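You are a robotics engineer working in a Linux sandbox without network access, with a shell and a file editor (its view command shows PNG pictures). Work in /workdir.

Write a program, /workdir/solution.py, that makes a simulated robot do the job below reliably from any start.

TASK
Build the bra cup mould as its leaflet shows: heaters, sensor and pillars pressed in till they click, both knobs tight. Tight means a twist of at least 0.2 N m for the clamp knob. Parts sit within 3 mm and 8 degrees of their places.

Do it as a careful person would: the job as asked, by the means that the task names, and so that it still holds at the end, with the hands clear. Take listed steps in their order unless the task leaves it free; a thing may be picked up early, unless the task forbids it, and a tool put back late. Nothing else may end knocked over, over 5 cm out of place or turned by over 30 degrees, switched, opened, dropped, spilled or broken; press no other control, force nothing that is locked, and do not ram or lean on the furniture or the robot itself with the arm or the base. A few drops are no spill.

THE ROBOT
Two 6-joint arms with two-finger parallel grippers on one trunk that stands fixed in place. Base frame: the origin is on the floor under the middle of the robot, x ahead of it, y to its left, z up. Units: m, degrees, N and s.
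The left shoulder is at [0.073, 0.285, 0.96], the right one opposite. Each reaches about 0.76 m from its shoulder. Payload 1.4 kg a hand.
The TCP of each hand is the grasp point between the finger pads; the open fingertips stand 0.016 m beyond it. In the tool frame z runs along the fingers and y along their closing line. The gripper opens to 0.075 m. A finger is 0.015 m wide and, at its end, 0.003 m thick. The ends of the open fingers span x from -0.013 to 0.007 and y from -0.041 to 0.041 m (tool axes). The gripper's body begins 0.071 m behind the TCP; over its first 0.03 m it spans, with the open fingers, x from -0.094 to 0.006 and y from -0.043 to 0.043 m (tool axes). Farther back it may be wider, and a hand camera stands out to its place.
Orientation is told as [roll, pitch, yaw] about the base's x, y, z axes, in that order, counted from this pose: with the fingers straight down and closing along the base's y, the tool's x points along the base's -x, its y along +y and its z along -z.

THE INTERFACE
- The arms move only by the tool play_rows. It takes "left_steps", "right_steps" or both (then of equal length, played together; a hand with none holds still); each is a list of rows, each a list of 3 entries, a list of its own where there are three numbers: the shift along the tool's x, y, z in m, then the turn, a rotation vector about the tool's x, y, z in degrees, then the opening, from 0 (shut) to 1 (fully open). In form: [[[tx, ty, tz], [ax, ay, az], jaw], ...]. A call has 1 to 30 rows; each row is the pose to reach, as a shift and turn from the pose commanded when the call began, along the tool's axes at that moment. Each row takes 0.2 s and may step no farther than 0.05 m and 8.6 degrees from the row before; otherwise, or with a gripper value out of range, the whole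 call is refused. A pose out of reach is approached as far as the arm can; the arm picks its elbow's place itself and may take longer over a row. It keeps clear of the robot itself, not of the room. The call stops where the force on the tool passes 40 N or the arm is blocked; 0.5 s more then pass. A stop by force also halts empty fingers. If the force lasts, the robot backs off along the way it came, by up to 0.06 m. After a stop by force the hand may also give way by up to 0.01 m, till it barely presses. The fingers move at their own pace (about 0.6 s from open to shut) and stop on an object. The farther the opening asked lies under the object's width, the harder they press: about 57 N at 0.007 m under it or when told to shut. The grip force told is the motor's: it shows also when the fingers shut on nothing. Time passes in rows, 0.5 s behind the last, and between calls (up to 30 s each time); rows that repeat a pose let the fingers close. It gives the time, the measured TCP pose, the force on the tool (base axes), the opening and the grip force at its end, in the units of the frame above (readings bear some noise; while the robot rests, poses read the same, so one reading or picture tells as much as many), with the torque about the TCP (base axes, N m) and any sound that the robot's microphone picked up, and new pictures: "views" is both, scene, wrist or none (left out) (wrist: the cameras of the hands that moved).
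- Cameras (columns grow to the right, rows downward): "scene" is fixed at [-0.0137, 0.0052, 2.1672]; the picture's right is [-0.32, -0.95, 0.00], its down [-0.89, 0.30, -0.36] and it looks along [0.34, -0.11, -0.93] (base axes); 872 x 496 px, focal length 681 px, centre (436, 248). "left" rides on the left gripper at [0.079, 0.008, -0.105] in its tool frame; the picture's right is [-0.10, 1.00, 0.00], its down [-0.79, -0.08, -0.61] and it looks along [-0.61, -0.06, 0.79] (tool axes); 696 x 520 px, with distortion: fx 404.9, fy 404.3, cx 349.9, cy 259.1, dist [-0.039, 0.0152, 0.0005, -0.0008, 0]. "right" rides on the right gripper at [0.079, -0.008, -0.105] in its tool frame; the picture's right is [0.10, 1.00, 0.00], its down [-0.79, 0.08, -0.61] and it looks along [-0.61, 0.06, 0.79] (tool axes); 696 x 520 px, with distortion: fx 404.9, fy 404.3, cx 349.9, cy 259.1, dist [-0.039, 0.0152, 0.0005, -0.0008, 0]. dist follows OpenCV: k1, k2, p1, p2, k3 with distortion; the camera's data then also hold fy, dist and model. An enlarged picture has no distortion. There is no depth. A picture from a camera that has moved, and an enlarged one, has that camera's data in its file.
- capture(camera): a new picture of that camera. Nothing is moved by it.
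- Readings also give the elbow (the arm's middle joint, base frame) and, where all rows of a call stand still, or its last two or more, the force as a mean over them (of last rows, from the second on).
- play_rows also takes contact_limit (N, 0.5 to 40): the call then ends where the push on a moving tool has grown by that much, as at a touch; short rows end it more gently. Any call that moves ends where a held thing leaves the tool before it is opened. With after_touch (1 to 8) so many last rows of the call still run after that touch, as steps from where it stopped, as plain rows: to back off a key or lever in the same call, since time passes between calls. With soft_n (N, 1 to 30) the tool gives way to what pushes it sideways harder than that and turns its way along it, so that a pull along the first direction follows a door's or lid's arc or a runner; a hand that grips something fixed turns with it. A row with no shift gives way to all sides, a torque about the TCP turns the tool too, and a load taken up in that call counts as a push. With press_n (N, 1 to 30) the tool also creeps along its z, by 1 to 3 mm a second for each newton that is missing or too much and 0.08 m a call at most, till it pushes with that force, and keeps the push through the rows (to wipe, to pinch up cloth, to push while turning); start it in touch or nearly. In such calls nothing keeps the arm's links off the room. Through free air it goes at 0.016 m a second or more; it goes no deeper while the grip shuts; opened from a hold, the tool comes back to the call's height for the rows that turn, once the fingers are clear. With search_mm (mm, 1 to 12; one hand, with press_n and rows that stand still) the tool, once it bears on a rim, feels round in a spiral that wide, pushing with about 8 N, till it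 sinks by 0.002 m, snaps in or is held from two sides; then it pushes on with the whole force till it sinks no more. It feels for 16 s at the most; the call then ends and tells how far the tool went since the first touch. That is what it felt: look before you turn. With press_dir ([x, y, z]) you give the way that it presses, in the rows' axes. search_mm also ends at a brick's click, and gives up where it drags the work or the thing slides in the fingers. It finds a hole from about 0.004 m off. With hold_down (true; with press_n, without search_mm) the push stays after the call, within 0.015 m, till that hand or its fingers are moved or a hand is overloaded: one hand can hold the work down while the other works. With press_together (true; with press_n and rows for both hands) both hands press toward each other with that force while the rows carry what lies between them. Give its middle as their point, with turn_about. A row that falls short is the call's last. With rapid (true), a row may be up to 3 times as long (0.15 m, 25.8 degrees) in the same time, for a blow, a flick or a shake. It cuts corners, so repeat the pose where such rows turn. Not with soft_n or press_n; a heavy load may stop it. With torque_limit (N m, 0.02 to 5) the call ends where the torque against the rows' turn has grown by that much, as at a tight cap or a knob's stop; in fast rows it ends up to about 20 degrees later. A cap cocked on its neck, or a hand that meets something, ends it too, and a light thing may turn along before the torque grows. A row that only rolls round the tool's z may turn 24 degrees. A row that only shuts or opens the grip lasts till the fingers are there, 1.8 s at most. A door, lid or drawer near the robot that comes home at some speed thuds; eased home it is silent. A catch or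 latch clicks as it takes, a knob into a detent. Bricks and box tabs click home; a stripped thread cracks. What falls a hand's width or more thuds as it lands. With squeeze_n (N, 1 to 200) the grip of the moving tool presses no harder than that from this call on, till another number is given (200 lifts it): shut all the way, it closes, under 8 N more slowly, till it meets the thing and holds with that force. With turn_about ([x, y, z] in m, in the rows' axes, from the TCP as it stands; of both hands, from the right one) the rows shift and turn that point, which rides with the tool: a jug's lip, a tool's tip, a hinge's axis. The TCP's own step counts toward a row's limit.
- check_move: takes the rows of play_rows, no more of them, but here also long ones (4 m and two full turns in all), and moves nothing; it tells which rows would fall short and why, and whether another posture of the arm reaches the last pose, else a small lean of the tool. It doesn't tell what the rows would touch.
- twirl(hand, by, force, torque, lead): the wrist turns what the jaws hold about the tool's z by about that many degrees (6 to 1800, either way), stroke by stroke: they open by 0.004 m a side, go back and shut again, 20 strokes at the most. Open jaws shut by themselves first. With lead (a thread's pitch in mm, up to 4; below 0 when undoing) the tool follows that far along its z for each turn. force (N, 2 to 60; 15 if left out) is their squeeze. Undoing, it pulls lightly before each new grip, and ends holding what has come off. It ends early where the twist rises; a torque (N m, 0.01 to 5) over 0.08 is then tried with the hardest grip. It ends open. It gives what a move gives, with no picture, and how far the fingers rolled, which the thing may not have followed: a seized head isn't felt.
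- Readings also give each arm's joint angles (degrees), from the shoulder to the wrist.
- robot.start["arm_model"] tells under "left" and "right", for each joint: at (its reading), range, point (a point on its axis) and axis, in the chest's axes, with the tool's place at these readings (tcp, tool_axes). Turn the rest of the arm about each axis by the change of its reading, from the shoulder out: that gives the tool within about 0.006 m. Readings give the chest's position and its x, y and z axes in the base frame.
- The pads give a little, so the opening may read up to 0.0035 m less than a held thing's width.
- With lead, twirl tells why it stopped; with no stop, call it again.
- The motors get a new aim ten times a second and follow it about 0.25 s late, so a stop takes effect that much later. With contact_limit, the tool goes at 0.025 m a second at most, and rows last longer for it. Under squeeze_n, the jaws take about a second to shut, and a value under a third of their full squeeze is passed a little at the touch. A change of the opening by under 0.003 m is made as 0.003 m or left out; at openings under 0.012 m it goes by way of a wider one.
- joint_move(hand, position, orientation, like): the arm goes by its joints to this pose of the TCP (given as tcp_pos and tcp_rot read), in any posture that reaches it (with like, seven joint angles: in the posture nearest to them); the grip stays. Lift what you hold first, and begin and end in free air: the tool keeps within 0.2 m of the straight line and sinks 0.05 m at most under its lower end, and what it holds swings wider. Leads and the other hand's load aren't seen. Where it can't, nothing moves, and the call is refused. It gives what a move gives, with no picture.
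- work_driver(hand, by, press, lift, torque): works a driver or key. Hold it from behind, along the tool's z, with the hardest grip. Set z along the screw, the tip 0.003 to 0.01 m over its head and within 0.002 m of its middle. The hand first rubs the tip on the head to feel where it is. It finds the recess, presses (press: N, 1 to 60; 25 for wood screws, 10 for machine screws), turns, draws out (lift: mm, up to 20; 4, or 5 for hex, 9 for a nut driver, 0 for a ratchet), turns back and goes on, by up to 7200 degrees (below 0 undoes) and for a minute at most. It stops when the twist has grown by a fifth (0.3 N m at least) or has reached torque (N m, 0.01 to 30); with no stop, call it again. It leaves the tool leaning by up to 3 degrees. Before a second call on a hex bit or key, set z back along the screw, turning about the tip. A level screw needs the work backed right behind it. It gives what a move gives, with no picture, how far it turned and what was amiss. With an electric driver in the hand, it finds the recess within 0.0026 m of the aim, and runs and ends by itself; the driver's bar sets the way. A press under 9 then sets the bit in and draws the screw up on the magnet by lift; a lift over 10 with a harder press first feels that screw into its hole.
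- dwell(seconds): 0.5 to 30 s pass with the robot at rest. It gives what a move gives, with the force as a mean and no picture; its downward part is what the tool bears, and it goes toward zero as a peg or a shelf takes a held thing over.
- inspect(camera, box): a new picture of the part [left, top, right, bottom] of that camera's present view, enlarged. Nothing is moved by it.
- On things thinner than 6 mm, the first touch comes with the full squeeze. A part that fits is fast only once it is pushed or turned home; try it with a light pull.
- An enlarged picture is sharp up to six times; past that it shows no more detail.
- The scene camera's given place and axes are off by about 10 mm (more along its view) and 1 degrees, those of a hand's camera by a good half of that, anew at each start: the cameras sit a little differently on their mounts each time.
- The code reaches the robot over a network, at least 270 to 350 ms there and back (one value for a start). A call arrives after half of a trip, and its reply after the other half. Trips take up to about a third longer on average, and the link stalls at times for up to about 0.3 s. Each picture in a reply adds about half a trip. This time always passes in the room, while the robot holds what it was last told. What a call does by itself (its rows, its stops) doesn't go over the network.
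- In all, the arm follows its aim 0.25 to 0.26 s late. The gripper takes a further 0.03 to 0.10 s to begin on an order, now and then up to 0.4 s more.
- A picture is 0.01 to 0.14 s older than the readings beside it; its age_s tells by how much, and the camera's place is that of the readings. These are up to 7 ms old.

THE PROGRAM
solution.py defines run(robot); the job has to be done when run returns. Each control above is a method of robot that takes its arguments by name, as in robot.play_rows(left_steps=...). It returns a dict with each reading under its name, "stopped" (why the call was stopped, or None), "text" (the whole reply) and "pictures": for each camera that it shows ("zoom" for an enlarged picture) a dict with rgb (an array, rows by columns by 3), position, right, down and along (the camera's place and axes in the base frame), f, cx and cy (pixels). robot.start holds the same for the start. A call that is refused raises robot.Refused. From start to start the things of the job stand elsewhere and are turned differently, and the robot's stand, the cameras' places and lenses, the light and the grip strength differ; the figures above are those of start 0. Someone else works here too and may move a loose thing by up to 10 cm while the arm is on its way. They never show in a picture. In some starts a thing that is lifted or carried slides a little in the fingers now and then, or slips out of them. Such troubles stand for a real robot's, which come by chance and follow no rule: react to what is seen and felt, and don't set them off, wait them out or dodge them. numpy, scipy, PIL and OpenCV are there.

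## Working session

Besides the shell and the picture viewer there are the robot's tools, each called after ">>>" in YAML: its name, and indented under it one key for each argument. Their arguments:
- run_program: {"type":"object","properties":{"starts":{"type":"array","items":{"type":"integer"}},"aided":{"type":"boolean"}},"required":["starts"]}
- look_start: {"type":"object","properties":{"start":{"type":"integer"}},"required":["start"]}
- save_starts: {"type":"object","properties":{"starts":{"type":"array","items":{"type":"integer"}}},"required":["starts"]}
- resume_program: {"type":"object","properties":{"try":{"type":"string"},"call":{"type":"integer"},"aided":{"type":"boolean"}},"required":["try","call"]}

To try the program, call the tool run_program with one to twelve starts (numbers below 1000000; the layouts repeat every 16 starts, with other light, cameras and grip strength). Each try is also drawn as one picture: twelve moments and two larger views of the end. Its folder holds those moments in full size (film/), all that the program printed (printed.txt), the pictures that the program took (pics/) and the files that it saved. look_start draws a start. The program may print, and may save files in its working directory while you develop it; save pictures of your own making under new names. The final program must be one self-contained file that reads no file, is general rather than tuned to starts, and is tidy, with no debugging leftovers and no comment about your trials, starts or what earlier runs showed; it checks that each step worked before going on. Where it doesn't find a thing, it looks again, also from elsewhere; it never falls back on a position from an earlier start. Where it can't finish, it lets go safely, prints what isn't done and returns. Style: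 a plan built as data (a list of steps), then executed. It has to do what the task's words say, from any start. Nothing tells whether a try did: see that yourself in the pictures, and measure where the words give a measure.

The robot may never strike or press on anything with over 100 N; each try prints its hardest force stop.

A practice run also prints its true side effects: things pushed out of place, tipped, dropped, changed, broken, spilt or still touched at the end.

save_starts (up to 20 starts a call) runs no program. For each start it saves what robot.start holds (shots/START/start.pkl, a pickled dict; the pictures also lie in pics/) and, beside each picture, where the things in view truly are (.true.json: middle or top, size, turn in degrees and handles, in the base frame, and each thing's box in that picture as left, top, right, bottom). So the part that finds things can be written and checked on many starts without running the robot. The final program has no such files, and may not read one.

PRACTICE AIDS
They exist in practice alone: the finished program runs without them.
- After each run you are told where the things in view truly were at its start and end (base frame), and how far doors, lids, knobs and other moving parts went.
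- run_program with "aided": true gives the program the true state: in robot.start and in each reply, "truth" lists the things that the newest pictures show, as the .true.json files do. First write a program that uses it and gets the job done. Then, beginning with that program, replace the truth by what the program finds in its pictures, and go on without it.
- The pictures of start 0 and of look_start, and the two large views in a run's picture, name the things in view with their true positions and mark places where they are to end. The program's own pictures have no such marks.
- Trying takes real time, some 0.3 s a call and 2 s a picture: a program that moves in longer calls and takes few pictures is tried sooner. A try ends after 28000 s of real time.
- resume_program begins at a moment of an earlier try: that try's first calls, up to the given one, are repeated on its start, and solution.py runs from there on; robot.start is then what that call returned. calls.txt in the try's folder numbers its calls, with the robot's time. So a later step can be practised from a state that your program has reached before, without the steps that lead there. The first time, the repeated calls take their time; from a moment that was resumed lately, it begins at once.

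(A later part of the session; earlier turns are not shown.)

```bash
cd /workdir; wc -l dev/src/*.py; ls dev runs
```

```text
   23 dev/src/00_head.py
  130 dev/src/10_geometry.py
  298 dev/src/20_picture.py
  259 dev/src/30_arm.py
  176 dev/src/40_models.py
  113 dev/src/45_finding.py
  106 dev/src/50_motion.py
  324 dev/src/60_bench.py
  134 dev/src/70_planning.py
  211 dev/src/80_handling.py
 1774 total
dev:
__pycache__
build.py
calib.py
core.py
data.py
det1.py
det2.py
det3.py
det3.sh
devtail.py
dims.py
dry.py
ed.py
exp1.py
exp10.py
exp11.py
exp12.py
exp2.py
exp3.py
exp4.py
exp5.py
exp6.py
exp7.py
exp8.py
exp9.py
exp_survey.py
explib.py
feas.py
kin.py
lab.py
lg.sh
mont.py
off.py
ov.py
pic.py
src
vis0.py
x.sh

runs:
002_start0
003_start13
004_start13
005_start13
006_start11
007_start13
007_start29
007_start45
008_start13
008_start29
008_start45
009_start0
009_start1
009_start2
009_start3
009_start4
009_start5
009_start6
009_start7
010_start10
010_start11
010_start12
010_start13
010_start14
010_start15
010_start8
010_start9
011_start13
012_start13
013_start13
014_start13
015_start13
016_start13
017_start0
017_start1
017_start2
017_start3
017_start4
017_start5
017_start6
017_start7
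018_start0
018_start10
018_start11
018_start12
018_start13
018_start14
018_start15
018_start3
018_start5
018_start6
018_start8
018_start9
019_start5
020_start5
020_start9
021_start0
021_start1
021_start2
021_start3
021_start4
021_start5
021_start6
021_start7
022_start9
023_start9
024_start9
025_start0
025_start1
025_start4
025_start5
025_start7
025_start8
025_start9
026_start9
027_start6
```

```bash
cd /workdir; cat dev/src/00_head.py dev/src/10_geometry.py dev/src/20_picture.py
```

```text
"""Builds the bra cup mould of the leaflet with two soft arms.

The world frame is the robot's base frame, levelled on the mould's plate. All lengths are in
metres and all angles in radians. Poses are 4 x 4 matrices, or stacks of them.
"""
import itertools
from dataclasses import dataclass, field, replace
from functools import cached_property, lru_cache

import cv2
import numpy as np
from scipy.optimize import least_squares
from scipy.spatial import cKDTree
from scipy.spatial.transform import Rotation

MM = 0.001
DEG = np.pi / 180
TABLE = 0.74
X, Y, Z = np.eye(3)


class Trouble(Exception):
    """A step did not work as meant."""
# ------------------------------------------------------------------ geometry


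def unit(v):
    return v / np.maximum(np.linalg.norm(v, axis=-1, keepdims=True), 1e-12)


def shift(x=0.0, y=0.0, z=0.0):
    x, y, z = np.broadcast_arrays(x, y, z)
    T = np.tile(np.eye(4), x.shape + (1, 1))
    T[..., 0, 3], T[..., 1, 3], T[..., 2, 3] = x, y, z
    return T


def rot(axis, angle):
    """Turn about the x, y or z axis."""
    i, j = {"x": (1, 2), "y": (2, 0), "z": (0, 1)}[axis]
    T = np.tile(np.eye(4), np.shape(angle) + (1, 1))
    T[..., i, i] = T[..., j, j] = np.cos(angle)
    T[..., j, i], T[..., i, j] = np.sin(angle), -np.sin(angle)
    return T


def pose(position, axes):
    T = shift(*position)
    T[:3, :3] = axes
    return T


def inverse(T):
    return np.linalg.inv(T)


def apply(T, points):
    return points @ np.swapaxes(T[..., :3, :3], -1, -2) + T[..., None, :3, 3]


def moved(T, twist):
    """T shifted by twist[:3] and turned about its own origin by twist[3:], in world axes."""
    return pose(T[:3, 3] + twist[:3], Rotation.from_rotvec(twist[3:]).as_matrix() @ T[:3, :3])


def difference(A, B):
    """The twist that takes B to A."""
    turn = Rotation.from_matrix(A[..., :3, :3] @ np.swapaxes(B[..., :3, :3], -1, -2)).as_rotvec()
    return np.concatenate([A[..., :3, 3] - B[..., :3, 3], turn], -1)


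def between(A, B, count):
    """Poses on the straight way from A to B, without A."""
    twist = difference(B, A)
    return np.array([moved(A, twist * k / count) for k in range(1, count + 1)])


def raised(T, height):
    return shift(z=height) @ T


def flat(T, height=0.0):
    """The pose laid level at a height."""
    return shift(*T[:2, 3], height) @ rot("z", np.arctan2(T[1, 0], T[0, 0]))


def angle_between(a, b):
    return np.arccos(np.clip(np.sum(unit(a) * unit(b), -1), -1, 1))


def tool_axes(heading, tilt, spin=0.0):
    """Fingers down, leaning by tilt toward heading with the camera below, then spun."""
    return rot("z", heading) @ rot("y", np.pi - tilt) @ rot("z", spin)


def grid(*values):
    return [v.ravel() for v in np.meshgrid(*values, indexing="ij")]


class Solids:
    """A set of boxes and cylinders, with signed distances and sight lines."""

    def __init__(self, poses=(), halves=(), rounds=()):
        self.poses = np.reshape(poses, (-1, 4, 4))
        self.halves = np.reshape(halves, (-1, 3))
        self.rounds = np.array(rounds, bool)

    def __add__(self, other):
        return Solids(np.r_[self.poses, other.poses], np.r_[self.halves, other.halves],
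                      np.r_[self.rounds, other.rounds])

    def at(self, T):
        return Solids(T @ self.poses, self.halves, self.rounds)

    def distance(self, points, far=0.06):
        """Distance of each point from the nearest solid, told up to far."""
        cloud = points.reshape(-1, 3)
        result = np.full(len(cloud), far)
        x, y, z = np.ascontiguousarray(cloud.T)
        for T, half, is_round in zip(self.poses, self.halves, self.rounds):
            span = np.abs(T[:3, :3]) @ half + far
            near = np.flatnonzero((np.abs(z - T[2, 3]) < span[2]) & (np.abs(x - T[0, 3]) < span[0])
                                  & (np.abs(y - T[1, 3]) < span[1]))
            if len(near):
                local = np.abs((cloud[near] - T[:3, 3]) @ T[:3, :3])
                if is_round:
                    local[:, 0], local[:, 1] = np.hypot(local[:, 0], local[:, 1]), -1.0
                out = local - half
                gap = np.linalg.norm(np.maximum(out, 0), axis=1) + np.minimum(out.max(1), 0)
                result[near] = np.minimum(result[near], gap)
        return result.reshape(points.shape[:-1])

    def hide(self, points, eye, depth=0.3 * MM):
        """Which points lie behind a solid that is shrunk by depth, seen from the eye."""
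        axes, half = self.poses[:, :3, :3], (self.halves - depth)[:, None]
        start = (points - self.poses[:, None, :3, 3]) @ axes
        way = (eye - points) @ axes + 1e-12
        enter, leave = (-start - half * np.sign(way)) / way, (-start + half * np.sign(way)) / way
        a, b = np.sum(way[..., :2] ** 2, 2), np.sum((start * way)[..., :2], 2)
        root = np.sqrt(np.maximum(b * b - a * (np.sum(start[..., :2] ** 2, 2) - half[..., 0] ** 2), 0))
        enter[self.rounds, :, :2] = ((-b - root) / a)[self.rounds, :, None]
        leave[self.rounds, :, :2] = ((-b + root) / a)[self.rounds, :, None]
        return np.any(np.maximum(enter.max(2), 0.002) < np.minimum(leave.min(2), 0.9), 0)


def box(x, y, z):
    """A box from its three ranges."""
    span = np.array([x, y, z], float)
    return Solids([shift(*span.mean(1))], [(span[:, 1] - span[:, 0]) / 2], [False])


def cylinder(radius, z, x=0.0, y=0.0):
    return Solids([shift(x, y, (z[0] + z[1]) / 2)], [[radius, radius, (z[1] - z[0]) / 2]], [True])
# ------------------------------------------------------------------ pictures and outline fitting

EDGE = 0.012


def given_place(data):
    """The camera's pose as the robot tells it."""
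    axes = np.stack([data["right"], data["down"], data["along"]], 1)
    return pose(data["position"], Rotation.from_matrix(axes).as_matrix())


class Picture:
    """A pinhole picture and the pose of its camera in the world."""

    def __init__(self, rgb, f, centre, place):
        self.rgb, self.f, self.centre, self.place = rgb, f, np.array(centre, float), place
        self.tone = cv2.GaussianBlur(np.log(rgb.astype(np.float32) + 25), (0, 0), 0.8)
        self.screen = Solids()
        self.clear = np.pad(np.ones(np.subtract(rgb.shape[:2], 8), np.uint8), 4)

    @classmethod
    def of(cls, data, place):
        rgb, f = np.ascontiguousarray(data["rgb"]), data["f"]
        cx, cy = data["cx"] - 0.5, data["cy"] - 0.5
        if np.any(data.get("dist", 0)):
            lens = np.array([[f, 0, cx], [0, data.get("fy", f), cy], [0, 0, 1]])
            pinhole = np.array([[f, 0, cx], [0, f, cy], [0, 0, 1]])
            maps = cv2.initUndistortRectifyMap(lens, np.array(data["dist"], float), None, pinhole,
                                               rgb.shape[1::-1], cv2.CV_32FC1)
            rgb = cv2.remap(rgb, *maps, cv2.INTER_CUBIC, borderMode=cv2.BORDER_REPLICATE)
        return cls(rgb, f, (cx, cy), place)

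    @property
    def eye(self):
        return self.place[:3, 3]

    def project(self, points):
        local = (points - self.eye) @ self.place[:3, :3]
        return local[..., :2] / np.maximum(local[..., 2:], 1e-3) * self.f + self.centre

    def sees(self, pixels):
        u, v = pixels[..., 0], pixels[..., 1]
        return (u > 4) & (v > 4) & (u < self.clear.shape[1] - 5) & (v < self.clear.shape[0] - 5)

    def on_level(self, pixels, height):
        """Where the sight lines of these pixels cross a level plane."""
        slopes = (pixels - self.centre) / self.f
        rays = np.concatenate([slopes, np.ones_like(slopes[..., :1])], -1) @ self.place[:3, :3].T
        return self.eye + rays * (height - self.eye[2]) / np.minimum(rays[..., 2:], -1e-3)

    def pixel_size(self, point):
        return max((point - self.eye) @ self.place[:3, 2], 0.02) / self.f

    def sample(self, image, pixels):
        """Values of an image of this picture's size at a 2-d array of pixels."""
        return cv2.remap(image, pixels.astype(np.float32), None, cv2.INTER_LINEAR,
                         borderMode=cv2.BORDER_REPLICATE)

    def edges(self, pixels, normals, signs, reach):
        """Offset along each normal of the best edge within reach, and its strength."""
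        step = 0.5
        offsets = np.arange(-np.ceil(reach / step) - 2, np.ceil(reach / step) + 3) * step
        line = pixels[:, None] + normals[:, None] * offsets[:, None]
        side = normals[:, None, ::-1] * [1.2, -1.2]
        tone = sum(self.sample(self.tone, line + k * side) for k in (-1, 0, 1)) / 3
        slope = (tone[:, 2:] - tone[:, :-2]) / (2 * step)
        strength = np.sqrt(np.mean(slope ** 2, 2))
        strength[slope.mean(2) * signs[:, None] < 0] *= 0.1
        left, middle, right = strength[:, :-2], strength[:, 1:-1], strength[:, 2:]
        offsets = offsets[2:-2]
        merit = np.sqrt(middle) * np.exp(-0.5 * (offsets / reach) ** 2)
        best = np.arange(len(pixels)), (merit * ((middle >= left) & (middle >= right))).argmax(1)
        a, b, c = left[best], middle[best], right[best]
        fine = np.clip(0.5 * (a - c) / np.minimum(a - 2 * b + c, -1e-6), -0.5, 0.5)
        gaps = offsets[best[1]] + fine * step
        found = (pixels + normals * gaps[:, None])[:, None] + side * np.array([-2, -1, 0, 1, 2])[:, None]
        tone = self.sample(self.tone, found)
        ripple = np.sqrt(np.mean((tone[:, 2:] - tone[:, :-2]) ** 2, (1, 2))) / 2.4
        return gaps, np.maximum(b - 1.5 * ripple, 0) * ((b >= a) & (b >= c))

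    def cover(self, solids):
        """Take the parts of the picture that lie behind these boxes out of sight."""
        self.screen += solids
        for T, half in zip(solids.poses, solids.halves):
            corners = apply(T, np.stack(grid(*[np.linspace(-h, h, 5) for h in half]), 1))
            corners = corners[(corners - self.eye) @ self.place[:3, 2] > 0.02]
            if len(corners):
                cv2.fillConvexPoly(self.clear, cv2.convexHull(self.project(corners).astype(np.int32)), 0)
        return self

    @cached_property
    def open_view(self):
        """Where a small thing shows whole."""
        return cv2.erode(self.clear, disc(24))

    @cached_property
    def edge_ways(self):
        """For eight directions, how plainly an edge runs that way, from 0 to 100."""
        across, down = (cv2.Sobel(self.tone, -1, *order) / 8 for order in ((1, 0), (0, 1)))
        xx, xy, yy = (cv2.transform(a * b, np.full((1, 3), 1 / 3)) for a, b in ((across, across), (across, down), (down, down)))
        strength = 100 * np.clip(np.sqrt(xx + yy) / (3 * EDGE), 0, 1)
        ways = np.float32([(np.cos(k * np.pi / 8), np.sin(k * np.pi / 8)) for k in range(8)])
        return [(strength * cv2.pow((s * s * xx - 2 * s * c * xy + c * c * yy) / (xx + yy + 1e-9), 8)).astype(np.uint8) for c, s in ways]


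@lru_cache(maxsize=16)
def edge_maps(picture, slack):
    """For eight directions, how much more plainly than others an edge runs that way within some pixels."""
    maps = np.array([sum(cv2.dilate(way, disc(r)) for r in (slack // 2, slack)) // 2 for way in picture.edge_ways])
    return (maps.view(np.int8) - (maps.sum(0, np.int16) // 16).astype(np.int8)) * picture.clear.view(np.int8)


def disc(radius):
    return cv2.getStructuringElement(cv2.MORPH_ELLIPSE, (2 * radius + 1, 2 * radius + 1))


@dataclass
class Shape:
    """A body: solids that fill it and the lines that show in pictures.

    rings are (x, y, z, radius, sign) about the z axis, with sign 1 where they are darker inside.
    cones are (x, y, z0, radius0, z1, radius1) and show by their flanks. lines are pairs of points.
    """
    solids: Solids
    rings: list = field(default_factory=list)
    cones: list = field(default_factory=list)
    lines: list = field(default_factory=list)

    def plus(self, other, at):
        """This shape with another one standing at a point."""
        x, y, z = at
        return Shape(self.solids + other.solids.at(shift(*at)),
                     self.rings + [np.add(ring, (x, y, z, 0, 0)) for ring in other.rings],
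                     self.cones + [np.add(cone, (x, y, z, 0, z, 0)) for cone in other.cones],
                     self.lines + [np.add(line, at) for line in other.lines])

    def outline(self, T, eye, spacing):
        """Points, tangents and contrast signs of the lines at pose T, hidden ones too."""
        eye = apply(inverse(T), eye[None])[0]
        parts = []

        def add_line(a, b):
            count = min(max(int(np.linalg.norm(b - a) / spacing), 2), 40)
            along = (np.arange(count)[:, None] + 0.5) / count
            parts.append((a + (b - a) * along, np.tile(unit(b - a), (count, 1)), np.zeros(count)))

        for x, y, z, radius, sign in self.rings:
            count = min(max(int(2 * np.pi * radius / spacing), 12), 96)
            angle = np.arange(count)[:, None] * 2 * np.pi / count
            cos, sin = np.cos(angle), np.sin(angle)
            parts.append(([x, y, z] + radius * (cos * X + sin * Y), cos * Y - sin * X,
                          np.full(count, sign * np.sign(eye[2] - z))))
        for x, y, z0, r0, z1, r1 in self.cones:
            cosine = (r0 + (eye[2] - z0) * (r1 - r0) / (z1 - z0)) / max(np.hypot(eye[0] - x, eye[1] - y), 1e-6)
            if abs(cosine) < 0.9:
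                for sense in (-1, 1):
                    angle = np.arctan2(eye[1] - y, eye[0] - x) + sense * np.arccos(cosine)
                    out = np.array([np.cos(angle), np.sin(angle), 0])
                    add_line([x, y, z0] + r0 * out, [x, y, z1] + r1 * out)
        for a, b in self.lines:
            add_line(np.array(a, float), np.array(b, float))
        points, tangents, signs = (np.concatenate(column) for column in zip(*parts))
        return apply(T, points), tangents @ T[:3, :3].T, signs

    def trace(self, picture, T, others=None):
        """The visible outline at pose T: world points, pixels, normals and signs."""
        points, tangents, signs = self.outline(T, picture.eye, 3 * picture.pixel_size(T[:3, 3]))
        pixels = picture.project(points)
        run = picture.project(points + 0.1 * MM * tangents) - pixels
        normals = unit(run)[:, ::-1] * [-1, 1]
        seen = picture.sees(pixels) & (np.hypot(*run.T) * picture.pixel_size(T[:3, 3]) > 0.05 * MM)
        seen[seen] = ~self.solids.at(T).hide(points[seen], picture.eye)
        seen[seen] = ~(picture.screen + (others or Solids())).hide(points[seen], picture.eye, -0.9 * MM)
        return points[seen], pixels[seen], normals[seen], signs[seen]


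@dataclass
class Fit:
    """A fitted pose, the share of the visible outline that lies on edges, and its size."""
    pose: np.ndarray
    support: float
    count: int

    @property
    def merit(self):
        return self.support ** 2 * self.count ** 0.25


def freedom(shifts, turns, axes=np.eye(3)):
    """Twists by which a pose may be expected to be off, along and about these axes."""
    twists = np.zeros((6, 6))
    twists[:3, :3], twists[3:, 3:] = axes * np.multiply(shifts, MM), axes * np.multiply(turns, DEG)
    return twists


def fit_outline(pictures, shape, start, twists, reach, others=None):
    """Move a shape along the twists till its outline lies on the pictures' edges."""
    amounts, T, found = np.zeros(twists.shape[1]), start, Fit(start, 0.0, 0)
    for share in (1.0, 0.6, 0.3, 0.1, 0.0):
        rows, gaps, strengths, widths, bearings = [], [], [], [], []
        for picture in pictures:
            points, pixels, normals, signs = shape.trace(picture, T, others)
            if len(points) < 4:
                continue
            width = max(2.0, share * reach / picture.pixel_size(T[:3, 3]))
            gap, strength = picture.edges(pixels, normals, signs, width)
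            local = (points - picture.eye) @ picture.place[:3, :3]
            pull = np.c_[normals, -np.sum(normals * local[:, :2], 1) / local[:, 2]] * picture.f / local[:, 2:]
            pull = pull @ picture.place[:3, :3].T
            rows.append(np.c_[pull, np.cross(points - T[:3, 3], pull)] @ twists)
            gaps.append(gap), strengths.append(strength), widths.append(np.full(len(gap), width))
            bearings.append(np.arctan2(normals[:, 1], normals[:, 0]) % np.pi // (np.pi / 6))
        if not rows:
            return found
        rows, gaps, strengths, widths, bearings = map(np.concatenate, (rows, gaps, strengths, widths, bearings))
        trust = np.clip(strengths / (3 * EDGE), 0, 1) ** 2
        step = np.zeros_like(amounts)
        for tightness in (1.0, 0.5, 0.3, 0.3):
            weight = trust / (1 + ((gaps - rows @ step) / (tightness * widths)) ** 2) ** 2 / (0.4 * widths) ** 2
            step = np.linalg.solve(rows.T * weight @ rows + np.eye(len(step)), rows.T * weight @ gaps - amounts)
        amounts = amounts + step
        T = moved(start, twists @ amounts)
        rarity = 1 / (np.sum(bearings[:, None] == bearings, 1) + 0.15 * len(gaps))
        found = Fit(T, np.average((strengths > 0.6 * EDGE) & (np.abs(gaps - rows @ step) < 1.0), weights=rarity), len(gaps))
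    return found


def outline_scores(picture, shape, poses, offsets, slack):
    """How well a shape's outline meets the picture's edges, for each pose and each shift of it."""
    pixel = picture.pixel_size(poses[0][:3, 3])
    maps = edge_maps(picture, int(np.clip(round(slack / pixel), 1, 10)))
    (rows, columns), axes = picture.clear.shape, picture.place[:3, :3]
    shifts = np.float32(offsets @ axes).T[:, :, None]
    scores = []
    for T in poses:
        points, tangents, _ = shape.outline(T, picture.eye, max(4 * pixel, 2 * slack))
        run = picture.project(points + 0.1 * MM * tangents) - picture.project(points)
        directions = np.round(np.arctan2(run[:, 1], run[:, 0]) / (np.pi / 8)).astype(np.int32) % 8
        x, y, z = np.float32((points - picture.eye) @ axes).T[:, None] + shifts
        scale = float(picture.f) / np.maximum(z, 0.01)
        u = np.clip(x * scale + float(picture.centre[0] + 0.5), 0, columns - 1).astype(np.int32)
        v = np.clip(y * scale + float(picture.centre[1] + 0.5), 0, rows - 1).astype(np.int32)
        at = v * columns + u
        scores.append(maps.take(at + directions * rows * columns).sum(1) / (picture.clear.take(at).sum(1) + 0.3 * len(points)))
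    return np.array(scores) / 100


def search_outline(pictures, shape, poses, offsets, slack, count):
    """The few shifted poses at which a shape's outline best meets the pictures' edges."""
    scores = sum(outline_scores(picture, shape, poses, offsets, slack) for picture in pictures)
    return [(scores[k].max(), shift(*offsets[scores[k].argmax()]) @ poses[k]) for k in np.argsort(-scores.max(1))[:count]]


def dark_holes(picture, height):
    """Middles (as complex numbers) and diameters of the round dark spots on a level plane."""
    grey = cv2.GaussianBlur(picture.rgb.max(2), (0, 0), 0.7)
    middles, sizes = [], []
    for level in np.geomspace(14, 130, 9):
        for contour in cv2.findContours((grey < level).astype(np.uint8), cv2.RETR_LIST, cv2.CHAIN_APPROX_NONE)[0]:
            if not 10 <= len(contour) <= 500 or cv2.contourArea(contour, True) > 0:
                continue
            rim = (picture.on_level(contour[:, 0].astype(float), height)[:, :2] / MM).astype(np.float32)
            (x, y), (short, long), _ = cv2.fitEllipse(rim)
            if 3 < short and long < min(40, 1.5 * short) and cv2.contourArea(rim) > 0.72 * short * long:
                middle = complex(x, y) * MM
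                size = (short + long) / 2 * MM + picture.pixel_size(np.array([x * MM, y * MM, height]))
                twins = [k for k, m in enumerate(middles) if abs(m - middle) < 3 * MM]
                if twins:
                    middles[twins[0]], sizes[twins[0]] = middle, size
                else:
                    middles.append(middle), sizes.append(size)
    return np.array(middles), np.array(sizes)


def match_holes(picture, pattern, height, slack, near=None):
    """Find a pattern of (x, y, radius) holes: the pose, and the pixels of the matched holes."""
    seen, sizes = dark_holes(picture, height)
    if len(seen) < 4:
        return None, {}
    model = pattern[:, 0] + 1j * pattern[:, 1]
    alike = np.abs(np.log(sizes[:, None] / 2 / pattern[:, 2])) < 0.35
    spot, hole = np.nonzero(alike)
    a, b = np.triu_indices(len(spot), 1)
    a, b = a[hole[a] != hole[b]], b[hole[a] != hole[b]]
    turn = (seen[spot[a]] - seen[spot[b]]) / (model[hole[a]] - model[hole[b]])
    origin = seen[spot[a]] - turn * model[hole[a]]
    keep = np.abs(np.abs(turn) - 1) < slack
    if near is not None:
        keep &= (np.abs(origin - complex(*near[:2, 3])) < 0.09) & (np.abs(turn - complex(*near[:2, 0])) < 0.35)
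    if not keep.any():
        return None, {}
    turn, origin = turn[keep], origin[keep]
    gaps = np.abs((turn[:, None] * model + origin[:, None])[:, None] - seen[:, None]) + ~alike
    tolerance = 2 * MM + 0.05 * slack
    best = (np.maximum(0, 1 - (gaps.min(1) / tolerance) ** 2).sum(1) + 0.2 * turn.real).argmax()
    pixels = picture.project(np.c_[seen.real, seen.imag, np.full(len(seen), height)])
    matched = {k: pixels[gap.argmin()] for k, gap in enumerate(gaps[best].T) if gap.min() < tolerance}
    return shift(origin[best].real, origin[best].imag, height) @ rot("z", np.angle(turn[best])), matched
```

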